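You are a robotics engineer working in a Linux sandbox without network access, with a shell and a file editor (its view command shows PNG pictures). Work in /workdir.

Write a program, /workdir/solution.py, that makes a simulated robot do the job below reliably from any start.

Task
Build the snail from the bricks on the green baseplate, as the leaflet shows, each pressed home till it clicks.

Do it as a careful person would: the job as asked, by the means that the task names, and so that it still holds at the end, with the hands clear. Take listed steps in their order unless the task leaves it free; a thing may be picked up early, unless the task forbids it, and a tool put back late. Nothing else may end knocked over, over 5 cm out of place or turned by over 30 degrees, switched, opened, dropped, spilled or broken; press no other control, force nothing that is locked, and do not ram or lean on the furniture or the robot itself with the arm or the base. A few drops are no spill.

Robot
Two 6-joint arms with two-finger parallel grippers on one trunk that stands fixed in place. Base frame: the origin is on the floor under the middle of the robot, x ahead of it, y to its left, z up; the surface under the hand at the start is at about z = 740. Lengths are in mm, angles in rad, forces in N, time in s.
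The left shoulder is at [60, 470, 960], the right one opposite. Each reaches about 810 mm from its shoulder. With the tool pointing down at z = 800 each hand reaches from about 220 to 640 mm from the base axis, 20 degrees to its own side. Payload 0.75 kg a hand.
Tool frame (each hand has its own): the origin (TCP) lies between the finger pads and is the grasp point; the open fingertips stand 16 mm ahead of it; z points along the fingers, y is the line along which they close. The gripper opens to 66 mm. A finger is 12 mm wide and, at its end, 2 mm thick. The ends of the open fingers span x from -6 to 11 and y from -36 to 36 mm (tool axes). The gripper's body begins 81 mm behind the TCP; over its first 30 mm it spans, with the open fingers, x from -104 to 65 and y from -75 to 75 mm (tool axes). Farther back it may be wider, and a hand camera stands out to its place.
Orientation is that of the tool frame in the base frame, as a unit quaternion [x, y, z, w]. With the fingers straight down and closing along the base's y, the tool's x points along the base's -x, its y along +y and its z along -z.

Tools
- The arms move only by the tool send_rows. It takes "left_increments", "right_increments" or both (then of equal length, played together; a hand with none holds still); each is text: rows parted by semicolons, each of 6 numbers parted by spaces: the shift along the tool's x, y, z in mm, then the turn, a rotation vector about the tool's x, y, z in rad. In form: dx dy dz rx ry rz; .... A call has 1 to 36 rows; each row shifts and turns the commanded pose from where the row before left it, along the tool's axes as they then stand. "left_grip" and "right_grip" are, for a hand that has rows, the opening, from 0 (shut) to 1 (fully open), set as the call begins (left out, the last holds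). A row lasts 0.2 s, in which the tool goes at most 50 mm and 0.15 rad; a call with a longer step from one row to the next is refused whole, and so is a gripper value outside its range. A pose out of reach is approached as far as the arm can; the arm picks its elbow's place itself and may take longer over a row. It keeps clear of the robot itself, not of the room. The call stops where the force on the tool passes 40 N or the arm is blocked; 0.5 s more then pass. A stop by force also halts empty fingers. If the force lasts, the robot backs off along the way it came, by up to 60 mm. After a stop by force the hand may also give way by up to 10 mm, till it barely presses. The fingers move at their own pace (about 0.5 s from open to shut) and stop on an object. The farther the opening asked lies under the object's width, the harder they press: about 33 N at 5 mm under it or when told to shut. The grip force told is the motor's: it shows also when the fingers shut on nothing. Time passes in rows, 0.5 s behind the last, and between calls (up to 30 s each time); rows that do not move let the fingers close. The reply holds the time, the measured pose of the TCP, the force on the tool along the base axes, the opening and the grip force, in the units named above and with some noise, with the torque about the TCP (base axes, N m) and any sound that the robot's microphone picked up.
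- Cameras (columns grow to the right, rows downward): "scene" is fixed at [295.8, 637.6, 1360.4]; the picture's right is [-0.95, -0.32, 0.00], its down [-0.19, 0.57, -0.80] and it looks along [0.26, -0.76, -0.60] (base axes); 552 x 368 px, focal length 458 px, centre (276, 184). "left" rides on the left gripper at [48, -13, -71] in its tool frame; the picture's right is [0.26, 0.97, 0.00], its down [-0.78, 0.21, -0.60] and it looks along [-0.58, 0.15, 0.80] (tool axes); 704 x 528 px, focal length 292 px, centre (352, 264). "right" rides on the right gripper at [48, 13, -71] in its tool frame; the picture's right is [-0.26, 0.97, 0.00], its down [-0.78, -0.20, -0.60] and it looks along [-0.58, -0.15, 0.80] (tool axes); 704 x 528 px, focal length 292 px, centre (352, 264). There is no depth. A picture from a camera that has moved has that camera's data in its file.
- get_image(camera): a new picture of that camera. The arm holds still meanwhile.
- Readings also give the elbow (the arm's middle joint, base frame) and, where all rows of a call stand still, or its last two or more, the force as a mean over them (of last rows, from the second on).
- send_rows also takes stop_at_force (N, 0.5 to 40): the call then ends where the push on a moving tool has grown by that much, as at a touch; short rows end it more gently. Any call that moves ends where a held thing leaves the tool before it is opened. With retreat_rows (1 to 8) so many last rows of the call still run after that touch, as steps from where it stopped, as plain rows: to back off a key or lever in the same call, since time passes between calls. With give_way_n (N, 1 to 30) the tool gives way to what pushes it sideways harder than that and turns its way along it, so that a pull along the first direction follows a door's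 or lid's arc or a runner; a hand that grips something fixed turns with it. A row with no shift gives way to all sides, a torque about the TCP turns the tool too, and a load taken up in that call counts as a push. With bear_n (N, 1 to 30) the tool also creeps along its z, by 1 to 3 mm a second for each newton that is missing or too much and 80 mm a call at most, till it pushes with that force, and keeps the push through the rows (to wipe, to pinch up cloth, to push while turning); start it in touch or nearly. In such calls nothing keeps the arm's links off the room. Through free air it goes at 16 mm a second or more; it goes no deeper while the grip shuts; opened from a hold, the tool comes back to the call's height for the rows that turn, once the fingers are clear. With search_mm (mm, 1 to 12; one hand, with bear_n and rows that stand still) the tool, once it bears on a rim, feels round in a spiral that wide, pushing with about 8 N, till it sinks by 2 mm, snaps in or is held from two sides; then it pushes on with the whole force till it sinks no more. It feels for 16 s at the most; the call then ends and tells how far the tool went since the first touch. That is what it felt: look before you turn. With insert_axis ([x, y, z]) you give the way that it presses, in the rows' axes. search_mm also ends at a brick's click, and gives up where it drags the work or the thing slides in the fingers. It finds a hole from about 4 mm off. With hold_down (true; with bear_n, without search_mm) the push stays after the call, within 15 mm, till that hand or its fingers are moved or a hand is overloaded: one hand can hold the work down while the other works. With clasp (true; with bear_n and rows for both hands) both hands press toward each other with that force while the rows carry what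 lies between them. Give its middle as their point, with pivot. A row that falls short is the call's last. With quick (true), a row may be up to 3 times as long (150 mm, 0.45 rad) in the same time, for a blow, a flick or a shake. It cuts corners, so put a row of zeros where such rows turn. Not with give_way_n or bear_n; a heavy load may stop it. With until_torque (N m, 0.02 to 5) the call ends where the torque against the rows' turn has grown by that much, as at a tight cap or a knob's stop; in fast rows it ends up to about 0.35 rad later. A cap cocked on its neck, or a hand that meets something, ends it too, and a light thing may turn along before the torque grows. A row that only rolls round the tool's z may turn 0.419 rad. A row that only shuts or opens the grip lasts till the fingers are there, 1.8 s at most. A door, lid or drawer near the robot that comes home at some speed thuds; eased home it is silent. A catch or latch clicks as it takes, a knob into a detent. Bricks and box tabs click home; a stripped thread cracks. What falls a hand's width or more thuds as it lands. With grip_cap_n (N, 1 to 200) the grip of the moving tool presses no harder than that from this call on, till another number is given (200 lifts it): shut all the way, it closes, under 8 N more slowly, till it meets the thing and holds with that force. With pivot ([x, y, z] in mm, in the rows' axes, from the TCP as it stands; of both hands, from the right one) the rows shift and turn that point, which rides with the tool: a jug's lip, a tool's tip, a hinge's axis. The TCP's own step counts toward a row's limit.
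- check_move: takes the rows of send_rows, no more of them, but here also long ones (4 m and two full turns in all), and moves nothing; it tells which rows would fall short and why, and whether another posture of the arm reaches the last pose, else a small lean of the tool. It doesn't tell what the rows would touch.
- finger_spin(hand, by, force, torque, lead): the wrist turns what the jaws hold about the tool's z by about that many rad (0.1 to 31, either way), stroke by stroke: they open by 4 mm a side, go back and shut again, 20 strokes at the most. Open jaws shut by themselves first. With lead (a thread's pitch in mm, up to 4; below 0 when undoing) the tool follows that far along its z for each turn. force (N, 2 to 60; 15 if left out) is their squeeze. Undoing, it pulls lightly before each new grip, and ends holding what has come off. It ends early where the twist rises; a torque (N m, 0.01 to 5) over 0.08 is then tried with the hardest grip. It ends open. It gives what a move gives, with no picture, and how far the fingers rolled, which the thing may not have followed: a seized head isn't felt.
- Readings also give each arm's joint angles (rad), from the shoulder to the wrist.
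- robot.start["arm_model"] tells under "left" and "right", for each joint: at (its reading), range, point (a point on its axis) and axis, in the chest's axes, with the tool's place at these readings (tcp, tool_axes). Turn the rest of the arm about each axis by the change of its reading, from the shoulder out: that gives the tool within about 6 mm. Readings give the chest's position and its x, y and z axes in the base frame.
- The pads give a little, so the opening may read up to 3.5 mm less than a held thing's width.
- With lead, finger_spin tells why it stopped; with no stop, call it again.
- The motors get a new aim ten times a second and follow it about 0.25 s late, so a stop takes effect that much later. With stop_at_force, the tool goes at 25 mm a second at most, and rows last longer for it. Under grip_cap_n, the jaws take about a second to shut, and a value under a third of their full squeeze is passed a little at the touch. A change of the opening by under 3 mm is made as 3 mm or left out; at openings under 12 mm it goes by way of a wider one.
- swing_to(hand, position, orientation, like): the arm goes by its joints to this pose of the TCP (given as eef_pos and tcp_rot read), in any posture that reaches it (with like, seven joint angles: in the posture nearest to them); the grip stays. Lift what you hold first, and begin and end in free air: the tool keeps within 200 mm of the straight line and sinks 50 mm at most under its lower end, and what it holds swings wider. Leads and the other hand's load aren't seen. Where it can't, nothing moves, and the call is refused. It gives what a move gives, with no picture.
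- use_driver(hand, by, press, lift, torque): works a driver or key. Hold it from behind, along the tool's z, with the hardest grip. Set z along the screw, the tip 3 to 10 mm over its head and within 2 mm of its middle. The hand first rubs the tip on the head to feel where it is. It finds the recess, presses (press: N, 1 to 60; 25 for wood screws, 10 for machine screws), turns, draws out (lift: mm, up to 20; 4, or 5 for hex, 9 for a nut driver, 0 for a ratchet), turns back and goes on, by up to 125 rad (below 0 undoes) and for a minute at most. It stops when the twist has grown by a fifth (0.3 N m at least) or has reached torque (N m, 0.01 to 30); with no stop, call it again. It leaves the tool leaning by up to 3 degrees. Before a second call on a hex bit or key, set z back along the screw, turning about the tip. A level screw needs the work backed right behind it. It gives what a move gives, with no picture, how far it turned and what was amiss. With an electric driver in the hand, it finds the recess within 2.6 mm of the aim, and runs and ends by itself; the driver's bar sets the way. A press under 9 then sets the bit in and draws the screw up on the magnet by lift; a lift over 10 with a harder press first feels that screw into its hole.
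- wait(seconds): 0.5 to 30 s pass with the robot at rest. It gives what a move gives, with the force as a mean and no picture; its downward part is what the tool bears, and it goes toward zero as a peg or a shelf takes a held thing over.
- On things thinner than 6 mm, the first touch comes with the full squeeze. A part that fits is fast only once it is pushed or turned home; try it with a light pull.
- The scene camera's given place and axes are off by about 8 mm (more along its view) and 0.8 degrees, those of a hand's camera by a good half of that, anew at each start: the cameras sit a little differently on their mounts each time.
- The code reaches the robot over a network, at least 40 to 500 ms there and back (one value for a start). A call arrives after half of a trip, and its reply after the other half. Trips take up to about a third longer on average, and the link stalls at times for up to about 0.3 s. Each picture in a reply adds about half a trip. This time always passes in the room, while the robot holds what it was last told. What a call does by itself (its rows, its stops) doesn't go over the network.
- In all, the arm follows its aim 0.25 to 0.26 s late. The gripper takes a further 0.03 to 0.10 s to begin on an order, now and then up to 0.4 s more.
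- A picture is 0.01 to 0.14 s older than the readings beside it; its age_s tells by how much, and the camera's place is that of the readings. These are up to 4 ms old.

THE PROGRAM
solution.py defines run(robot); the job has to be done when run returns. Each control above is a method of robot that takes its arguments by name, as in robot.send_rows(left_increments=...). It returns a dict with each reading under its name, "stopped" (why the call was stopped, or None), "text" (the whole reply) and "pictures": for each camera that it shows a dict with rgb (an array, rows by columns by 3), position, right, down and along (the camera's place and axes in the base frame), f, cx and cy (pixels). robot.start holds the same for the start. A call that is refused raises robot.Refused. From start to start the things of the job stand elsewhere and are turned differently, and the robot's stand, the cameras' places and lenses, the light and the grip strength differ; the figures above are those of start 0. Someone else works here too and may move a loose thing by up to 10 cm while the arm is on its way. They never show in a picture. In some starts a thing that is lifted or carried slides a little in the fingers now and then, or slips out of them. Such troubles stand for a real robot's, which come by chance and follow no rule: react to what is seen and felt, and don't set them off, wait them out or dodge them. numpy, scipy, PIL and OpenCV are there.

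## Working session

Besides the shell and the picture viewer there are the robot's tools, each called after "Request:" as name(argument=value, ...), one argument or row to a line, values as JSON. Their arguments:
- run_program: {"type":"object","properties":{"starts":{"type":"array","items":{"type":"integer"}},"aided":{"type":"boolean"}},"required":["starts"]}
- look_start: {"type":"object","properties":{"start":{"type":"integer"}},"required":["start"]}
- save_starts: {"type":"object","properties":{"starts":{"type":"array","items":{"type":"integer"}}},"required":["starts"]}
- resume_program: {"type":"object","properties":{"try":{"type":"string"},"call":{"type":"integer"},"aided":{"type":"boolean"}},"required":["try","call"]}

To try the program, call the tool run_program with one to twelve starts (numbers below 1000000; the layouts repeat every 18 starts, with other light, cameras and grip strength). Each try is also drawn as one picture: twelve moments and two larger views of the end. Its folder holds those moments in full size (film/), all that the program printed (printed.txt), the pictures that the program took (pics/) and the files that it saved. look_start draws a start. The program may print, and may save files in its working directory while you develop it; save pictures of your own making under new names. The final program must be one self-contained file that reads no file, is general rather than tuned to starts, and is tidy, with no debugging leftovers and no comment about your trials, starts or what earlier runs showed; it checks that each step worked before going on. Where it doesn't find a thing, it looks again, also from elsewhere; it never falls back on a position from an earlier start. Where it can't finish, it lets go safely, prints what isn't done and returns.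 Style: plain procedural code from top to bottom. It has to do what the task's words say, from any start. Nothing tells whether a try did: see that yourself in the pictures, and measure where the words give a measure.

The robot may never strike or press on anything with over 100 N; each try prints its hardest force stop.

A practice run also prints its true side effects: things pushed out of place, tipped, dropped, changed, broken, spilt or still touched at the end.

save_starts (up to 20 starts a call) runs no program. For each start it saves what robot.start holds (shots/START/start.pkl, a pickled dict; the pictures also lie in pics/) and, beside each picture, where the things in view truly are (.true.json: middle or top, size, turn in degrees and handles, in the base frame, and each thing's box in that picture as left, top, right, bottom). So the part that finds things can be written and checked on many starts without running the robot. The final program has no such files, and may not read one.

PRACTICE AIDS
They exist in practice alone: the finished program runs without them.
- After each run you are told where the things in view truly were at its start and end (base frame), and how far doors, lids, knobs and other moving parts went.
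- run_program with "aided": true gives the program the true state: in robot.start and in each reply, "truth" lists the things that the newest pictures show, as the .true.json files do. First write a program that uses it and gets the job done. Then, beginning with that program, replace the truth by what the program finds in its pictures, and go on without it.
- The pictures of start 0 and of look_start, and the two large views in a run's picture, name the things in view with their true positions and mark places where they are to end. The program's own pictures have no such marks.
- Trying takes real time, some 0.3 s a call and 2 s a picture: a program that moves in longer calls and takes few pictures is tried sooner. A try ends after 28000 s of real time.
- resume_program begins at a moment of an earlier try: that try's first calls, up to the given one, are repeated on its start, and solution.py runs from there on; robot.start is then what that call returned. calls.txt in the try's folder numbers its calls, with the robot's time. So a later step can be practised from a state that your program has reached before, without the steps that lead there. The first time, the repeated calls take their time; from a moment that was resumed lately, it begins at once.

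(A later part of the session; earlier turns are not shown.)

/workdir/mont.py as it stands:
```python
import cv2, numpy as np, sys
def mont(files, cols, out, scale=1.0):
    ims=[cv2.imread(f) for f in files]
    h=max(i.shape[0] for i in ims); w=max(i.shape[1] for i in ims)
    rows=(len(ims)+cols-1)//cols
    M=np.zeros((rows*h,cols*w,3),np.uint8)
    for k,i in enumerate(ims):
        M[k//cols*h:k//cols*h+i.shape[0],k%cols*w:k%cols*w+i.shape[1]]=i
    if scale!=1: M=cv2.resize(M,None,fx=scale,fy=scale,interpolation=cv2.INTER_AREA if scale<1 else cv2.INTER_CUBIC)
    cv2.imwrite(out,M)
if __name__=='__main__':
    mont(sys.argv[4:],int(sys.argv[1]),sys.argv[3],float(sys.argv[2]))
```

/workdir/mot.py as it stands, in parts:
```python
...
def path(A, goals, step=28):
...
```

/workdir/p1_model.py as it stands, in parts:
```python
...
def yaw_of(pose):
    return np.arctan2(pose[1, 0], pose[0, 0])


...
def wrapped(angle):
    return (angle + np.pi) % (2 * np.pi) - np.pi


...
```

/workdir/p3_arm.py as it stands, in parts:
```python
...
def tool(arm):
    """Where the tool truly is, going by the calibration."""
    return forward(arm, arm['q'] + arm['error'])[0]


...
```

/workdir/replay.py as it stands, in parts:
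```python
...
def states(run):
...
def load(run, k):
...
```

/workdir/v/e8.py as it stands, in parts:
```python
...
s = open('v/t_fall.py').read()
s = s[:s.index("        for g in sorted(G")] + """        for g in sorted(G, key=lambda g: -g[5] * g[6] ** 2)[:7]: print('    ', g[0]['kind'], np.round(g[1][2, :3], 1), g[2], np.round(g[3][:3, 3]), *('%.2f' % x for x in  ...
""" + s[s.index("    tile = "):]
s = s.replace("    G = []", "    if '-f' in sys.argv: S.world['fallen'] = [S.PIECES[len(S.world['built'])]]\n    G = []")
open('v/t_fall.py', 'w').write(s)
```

View /workdir/v/last.png

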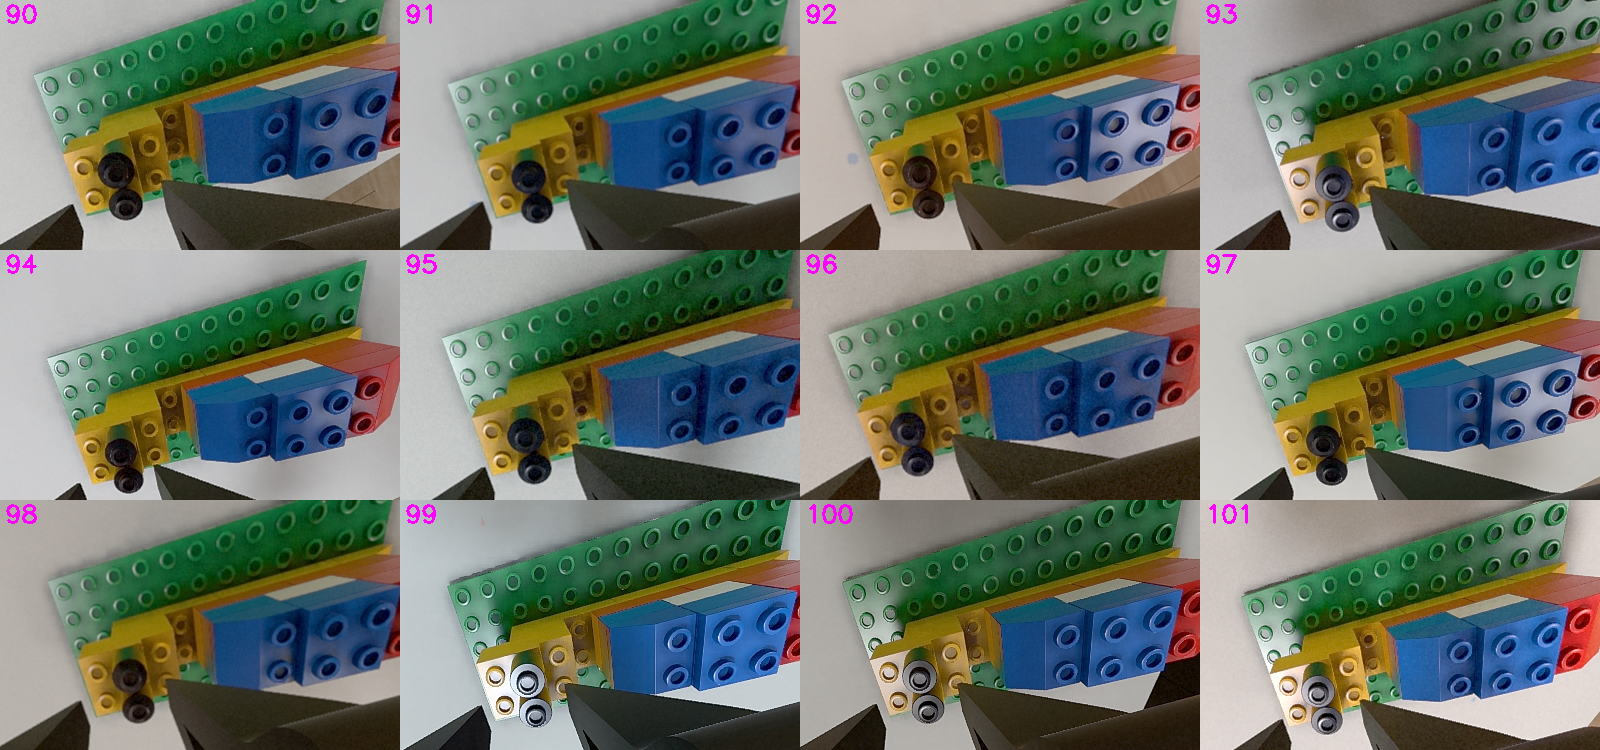

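```bash
cd /workdir; grep -h -A1 "drag plate" runs/03[056]_start*/out.txt runs/044_start*/out.txt | grep -v '^--' | paste - - | sed -E 's/ +[0-9]+ c[0-9]+ //g' | cut -c1-140; ls runs/044_start95/pics | grep png | sort -n | sed -n 17,28p | tr '\n' ' '
```

```text
drag plate [518.6 -181.7] 83.41 to [458.1 -220.4] 55.00 lean 0.00	drag grip 56.40 [0.5 0.8 -1.7]
drag plate [481.0 -6.4] -7.96 to [439.8 -193.2] 36.10 lean 0.43	drag grip 56.60 [2.0 1.1 -1.4]
drag plate [454.8 -125.8] 18.32 to [439.8 -193.2] 36.10 lean 0.00	drag grip 49.00 [0.9 1.8 0.4]
drag plate [428.0 -50.6] 95.79 to [439.8 -192.9] 24.64 lean 0.00	drag grip 56.50 [0.6 0.6 -2.6]
drag plate [512.5 -57.4] 33.14 to [474.7 -248.9] 39.53 lean 0.15	drag grip 56.60 [-0.0 1.1 -2.2]
drag plate [527.4 -46.1] -4.25 to [397.5 -142.8] 55.58 lean 0.43	drag grip 56.40 [0.4 1.7 -1.4]
drag plate [508.9 -54.3] -1.13 to [397.5 -142.8] 55.58 lean 0.15	drag grip 56.40 [-0.9 -0.7 -1.9]
drag plate [438.4 -37.9] 91.29 to [373.7 -205.9] 51.57 lean 0.00	drag grip 56.20 [-0.3 1.0 -1.4]
drag plate [485.4 18.0] 89.74 to [415.4 -210.9] 36.10 lean 0.30	drag grip 56.60 [1.6 3.2 -1.4]
drag plate [435.0 -79.9] 90.39 to [419.4 -167.1] 28.65 lean 0.00	drag grip 56.50 [1.4 0.3 -1.6]
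drag plate [438.5 -77.2] 90.44 to [439.7 -193.1] 36.10 lean 0.00	drag grip 56.70 [0.0 0.8 -1.4]
drag plate [527.6 -92.0] 88.49 to [458.2 -220.3] 32.09 lean 0.15	drag grip 56.70 [1.4 0.6 -2.0]
drag plate [474.7 -147.5] 89.19 to [458.0 -220.3] 66.46 lean 0.00	drag grip 56.60 [1.0 1.0 -1.2]
drag plate [469.0 -65.3] 91.54 to [458.1 -220.2] 66.46 lean 0.00	drag grip 56.40 [0.5 0.9 -0.6]
drag plate [509.4 -200.9] 71.42 to [458.2 -220.3] 32.09 lean 0.00	drag grip 56.40 [1.2 0.1 -2.4]
drag plate [547.5 -3.6] -6.29 to [474.8 -248.8] -6.30 lean 0.56	drag grip 48.30 [2.9 1.8 -0.4]
drag plate [442.2 -57.5] 83.06 to [439.8 -193.1] 59.01 lean 0.00	drag grip 56.70 [-0.1 0.1 -1.6]
drag plate [442.3 -78.3] 90.18 to [391.5 -228.3] 59.01 lean 0.00	drag grip 56.60 [1.9 0.1 -1.3]
drag plate [438.3 -77.2] 90.35 to [439.7 -193.2] 36.10 lean 0.00	drag grip 56.40 [1.6 -0.2 -1.5]
drag plate [464.8 -26.8] 56.22 to [439.9 -193.1] 47.56 lean 0.15	drag grip 56.50 [1.5 -0.1 -2.2]
drag plate [527.8 -93.3] 88.45 to [458.2 -220.2] 32.09 lean 0.15	drag grip 56.30 [0.3 0.5 -2.5]
drag plate [481.6 -4.8] -7.86 to [440.1 -193.0] 36.10 lean 0.30	drag grip 56.40 [0.4 -0.4 -1.9]
drag plate [485.7 18.3] 89.85 to [415.3 -210.8] 36.10 lean 0.30	drag grip 48.30 [1.5 1.9 0.9]
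drag plate [519.9 -181.4] 83.51 to [458.3 -220.4] 55.00 lean 0.00	drag grip 56.60 [0.0 -0.5 -1.6]
drag plate [428.0 -50.6] 95.84 to [458.2 -220.2] 55.00 lean 0.00	drag grip 56.40 [0.5 -0.2 -1.9]
drag plate [512.9 -59.1] 33.02 to [474.7 -248.9] 39.53 lean 0.15	drag grip 56.60 [0.5 0.8 -2.2]
drag plate [527.6 -45.5] -4.10 to [439.8 -193.0] 36.10 lean 0.30	drag grip 56.60 [2.1 0.4 -1.8]
drag plate [437.6 -38.2] 91.31 to [373.8 -120.2] 36.67 lean 0.00	drag grip 56.50 [0.3 1.4 -1.4]
drag plate [436.0 -80.5] 90.44 to [419.3 -167.3] 63.03 lean 0.00	drag grip 48.90 [0.5 2.2 2.8]
drag plate [474.0 -147.5] 89.17 to [458.1 -220.4] 66.46 lean 0.00	drag grip 56.40 [2.3 1.6 -0.5]
drag plate [473.3 -64.9] 91.56 to [458.1 -220.2] 43.54 lean 0.00	drag grip 56.50 [-0.3 0.7 -1.7]
drag plate [509.6 -200.0] 71.56 to [458.2 -220.3] 32.09 lean 0.00	drag grip 56.60 [0.3 0.1 -2.3]
drag plate [546.9 -2.5] -6.37 to [474.7 -248.9] -6.30 lean 0.56	drag grip 48.00 [3.0 0.5 -0.1]
drag plate [440.5 -57.8] 82.80 to [415.5 -210.9] 59.01 lean 0.00	drag grip 56.60 [0.6 -1.0 -2.3]
drag plate [437.9 -76.9] 90.45 to [439.7 -193.4] 36.10 lean 0.00	drag grip 56.50 [0.6 1.3 -1.4]
drag plate [438.0 -38.6] 91.23 to [439.9 -193.1] 24.64 lean 0.00	drag grip 56.50 [0.5 0.7 -1.9]
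drag plate [528.3 -92.1] 88.55 to [474.8 -248.8] 62.45 lean 0.15	drag grip 56.60 [0.0 -0.5 -2.5]
drag plate [473.5 -147.0] 89.26 to [458.3 -220.4] 66.46 lean 0.00	drag grip 56.50 [0.6 1.2 -1.6]
drag plate [520.0 -179.8] 83.68 to [474.7 -248.8] 62.45 lean 0.00	drag grip 56.40 [1.6 0.7 -1.9]
drag plate [480.8 -4.8] -7.84 to [439.7 -193.1] 36.10 lean 0.43	drag grip 48.30 [0.5 0.1 -0.5]
drag plate [428.0 -50.5] 95.85 to [458.1 -220.3] 66.46 lean 0.00	drag grip 56.50 [-0.4 1.1 -2.1]
drag plate [512.4 -58.7] 33.05 to [474.6 -248.9] 28.07 lean 0.00	drag grip 48.10 [0.7 -0.5 -5.7]
drag plate [541.3 -246.8] 57.93 to [439.7 -193.2] 59.01 lean 0.00	drag grip 56.60 [1.9 0.2 -2.3]
drag plate [473.6 -63.8] 91.79 to [458.2 -220.3] 66.46 lean 0.00	drag grip 56.80 [1.6 1.4 -1.5]
drag plate [509.8 -200.1] 71.56 to [474.6 -248.8] 62.45 lean 0.00	drag grip 56.40 [-0.7 -1.1 -2.7]
drag plate [526.4 -45.5] -4.10 to [439.7 -193.1] 70.47 lean 0.30	drag grip 56.60 [2.2 1.1 -1.8]
drag plate [548.3 -2.6] -6.17 to [474.7 -248.7] 5.16 lean 0.56	drag grip 48.10 [0.9 2.6 -0.9]
042_left.png 044_left.png 049_right.png 072_right.png 093_right.png 105_right.png 109_right.png 113_right.png 116_right.png 119_right.png 140_right.png 151_right.png 
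```

```bash
cd /workdir; cat > v/t_drag.py <<'E'
import sys; sys.path.insert(0,'/workdir')
import numpy as np, replay, solution as S, glob, re, cv2
for d in sorted(glob.glob('runs/03[056]_start*')+glob.glob('runs/044_start*')):
    L=open(d+'/out.txt').read().split('\n')
    for i,l in enumerate(L):
        if 'drag plate' in l and i+1<len(L) and 'drag grip' in L[i+1]:
            t=float(L[i+1].split()[0]); w=float(L[i+1].split()[4]); dz=L[i+1].split()[-1]
            try: st=replay.states(d)[0]
            except Exception as e: continue
            k=max(j for j,s in enumerate(st) if s['t']<t)
            goal=[float(x) for x in re.search(r'to \[(.*?)\] (\S+)',l).group(1).split()]+[float(re.search(r'to \[(.*?)\] (\S+)',l).group(2))]
            b=st[k+2]['world']['base']; b0=st[k]['world']['base']
            try:
                arm,view=replay.load(d,k); rel=S.inv(b0)@S.tool(arm)
            except Exception as e: continue
            print(d[5:],'w',w,'dz',dz,'lean',l.split()[-1],'grip at %.0f,%.0f yaw %.0f'%(rel[0,3],rel[1,3],np.degrees(S.yaw_of(rel))),'miss %.0f %.0f %.0f'%(b[0,3]-goal[0],b[1,3]-goal[1],np.degrees(S.wrapped(S.yaw_of(b)-np.radians(goal[2])))))
E
python v/t_drag.py; P=runs/044_start95/pics; python mont.py 2 1.0 v/z.png $P/093_right.png $P/105_right.png
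```

```text
030_start20 w 56.4 dz -1.7] lean 0.00 grip at 1,10 yaw 90 miss 3 2 -0
030_start21 w 56.6 dz -1.4] lean 0.43 grip at -2,4 yaw -90 miss 40 186 -44
030_start21 w 49.0 dz 0.4] lean 0.00 grip at -0,6 yaw -90 miss 2 6 -6
030_start22 w 56.5 dz -2.6] lean 0.00 grip at 0,9 yaw 90 miss 2 1 -0
030_start23 w 56.6 dz -2.2] lean 0.15 grip at -24,-1 yaw 180 miss 2 2 -0
030_start26 w 56.4 dz -1.4] lean 0.43 grip at 0,4 yaw -90 miss 130 96 -60
030_start26 w 56.4 dz -1.9] lean 0.15 grip at -24,-1 yaw -180 miss 3 3 -0
030_start29 w 56.2 dz -1.4] lean 0.00 grip at -2,9 yaw 91 miss 2 2 0
030_start30 w 56.6 dz -1.4] lean 0.30 grip at -47,10 yaw 90 miss 4 4 0
030_start33 w 56.5 dz -1.6] lean 0.00 grip at 2,9 yaw 90 miss 0 3 0
030_start34 w 56.7 dz -1.4] lean 0.00 grip at -0,8 yaw 90 miss 1 1 0
030_start36 w 56.7 dz -2.0] lean 0.15 grip at 0,8 yaw 90 miss 3 2 0
035_start37 w 56.6 dz -1.2] lean 0.00 grip at 0,8 yaw 90 miss 1 1 0
035_start42 w 56.4 dz -0.6] lean 0.00 grip at 0,10 yaw 90 miss 2 2 -0
035_start43 w 56.4 dz -2.4] lean 0.00 grip at -1,9 yaw 90 miss 1 1 0
035_start45 w 48.3 dz -0.4] lean 0.56 grip at -33,0 yaw -90 miss 2 5 0
035_start49 w 56.7 dz -1.6] lean 0.00 grip at -1,8 yaw 90 miss 4 1 -0
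035_start50 w 56.6 dz -1.3] lean 0.00 grip at -3,6 yaw 90 miss 2 5 0
035_start52 w 56.4 dz -1.5] lean 0.00 grip at 0,8 yaw 90 miss 2 2 0
035_start53 w 56.5 dz -2.2] lean 0.15 grip at -6,2 yaw -180 miss -0 -1 0
035_start54 w 56.3 dz -2.5] lean 0.15 grip at -1,7 yaw 90 miss 3 0 0
035_start57 w 56.4 dz -1.9] lean 0.30 grip at -17,8 yaw -90 miss -1 0 -0
035_start66 w 48.3 dz 0.9] lean 0.30 grip at -47,10 yaw 90 miss -6 26 22
036_start38 w 56.6 dz -1.6] lean 0.00 grip at -1,11 yaw 90 miss 3 2 1
036_start40 w 56.4 dz -1.9] lean 0.00 grip at -2,8 yaw 90 miss 0 1 -0
036_start41 w 56.6 dz -2.2] lean 0.15 grip at -7,0 yaw 180 miss 3 1 -0
036_start44 w 56.6 dz -1.8] lean 0.30 grip at -34,5 yaw -90 miss 3 2 -0
036_start47 w 56.5 dz -1.4] lean 0.00 grip at -1,10 yaw 90 miss 1 1 -0
036_start51 w 48.9 dz 2.8] lean 0.00 grip at 1,8 yaw 90 miss -6 8 20
036_start55 w 56.4 dz -0.5] lean 0.00 grip at -2,9 yaw 90 miss -1 2 0
036_start60 w 56.5 dz -1.7] lean 0.00 grip at -0,10 yaw 90 miss 4 2 -0
036_start61 w 56.6 dz -2.3] lean 0.00 grip at -0,10 yaw 90 miss 3 1 1
036_start63 w 48.0 dz -0.1] lean 0.56 grip at -32,-0 yaw -90 miss 5 7 0
036_start67 w 56.6 dz -2.3] lean 0.00 grip at 0,9 yaw 90 miss 3 -1 -0
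036_start70 w 56.5 dz -1.4] lean 0.00 grip at 0,10 yaw 90 miss 2 1 0
044_start101 w 56.5 dz -1.9] lean 0.00 grip at 2,10 yaw 90 miss 3 1 -0
044_start90 w 56.6 dz -2.5] lean 0.15 grip at 1,8 yaw 90 miss 3 1 0
044_start91 w 56.5 dz -1.6] lean 0.00 grip at 1,11 yaw 90 miss 2 2 0
044_start92 w 56.4 dz -1.9] lean 0.00 grip at -0,11 yaw 90 miss 2 3 0
044_start93 w 48.3 dz -0.5] lean 0.43 grip at -3,3 yaw -90 miss -2 7 -5
044_start94 w 56.5 dz -2.1] lean 0.00 grip at -1,9 yaw 90 miss 1 1 0
044_start95 w 48.1 dz -5.7] lean 0.00 grip at -39,1 yaw 180 miss 67 2 30
044_start95 w 56.6 dz -2.3] lean 0.00 grip at -0,6 yaw 90 miss 1 2 -0
044_start96 w 56.8 dz -1.5] lean 0.00 grip at -1,7 yaw 90 miss 2 2 -0
044_start97 w 56.4 dz -2.7] lean 0.00 grip at -0,10 yaw 90 miss 3 -1 0
044_start98 w 56.6 dz -1.8] lean 0.30 grip at -32,8 yaw -90 miss 2 1 -0
044_start99 w 48.1 dz -0.9] lean 0.56 grip at -33,0 yaw -90 miss 9 6 0
```

View /workdir/v/z.png

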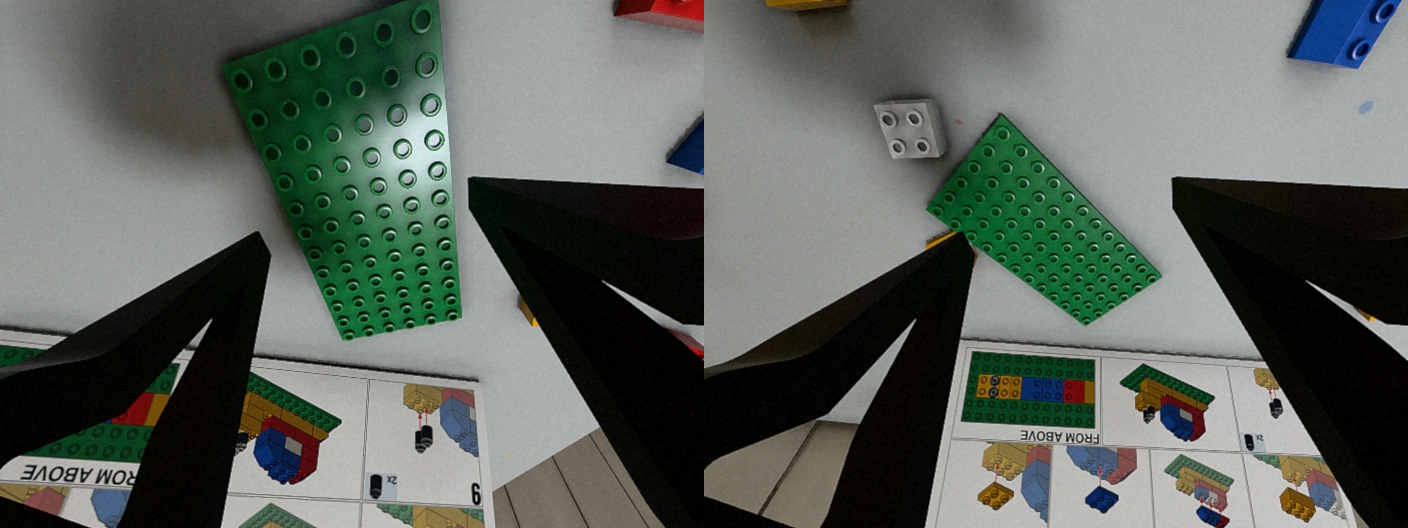

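```bash
cd /workdir && ls && wc -l p*.py solution.py
```

```text
build.sh
dbg.py
det.py
dl.sh
ed.py
ev.py
kin.py
lb.sh
lg.sh
lint.py
make.sh
mont.py
mot.py
old
p1_model.py
p2_sight.py
p3_arm.py
p4_job.py
pics
prep.py
replay.py
runs
shots
solution.py
st.sh
start0
t_mask.py
t_round.py
v
vis.py
   321 p1_model.py
   415 p2_sight.py
   292 p3_arm.py
  1048 p4_job.py
    26 prep.py
  2133 solution.py
  4235 total
```

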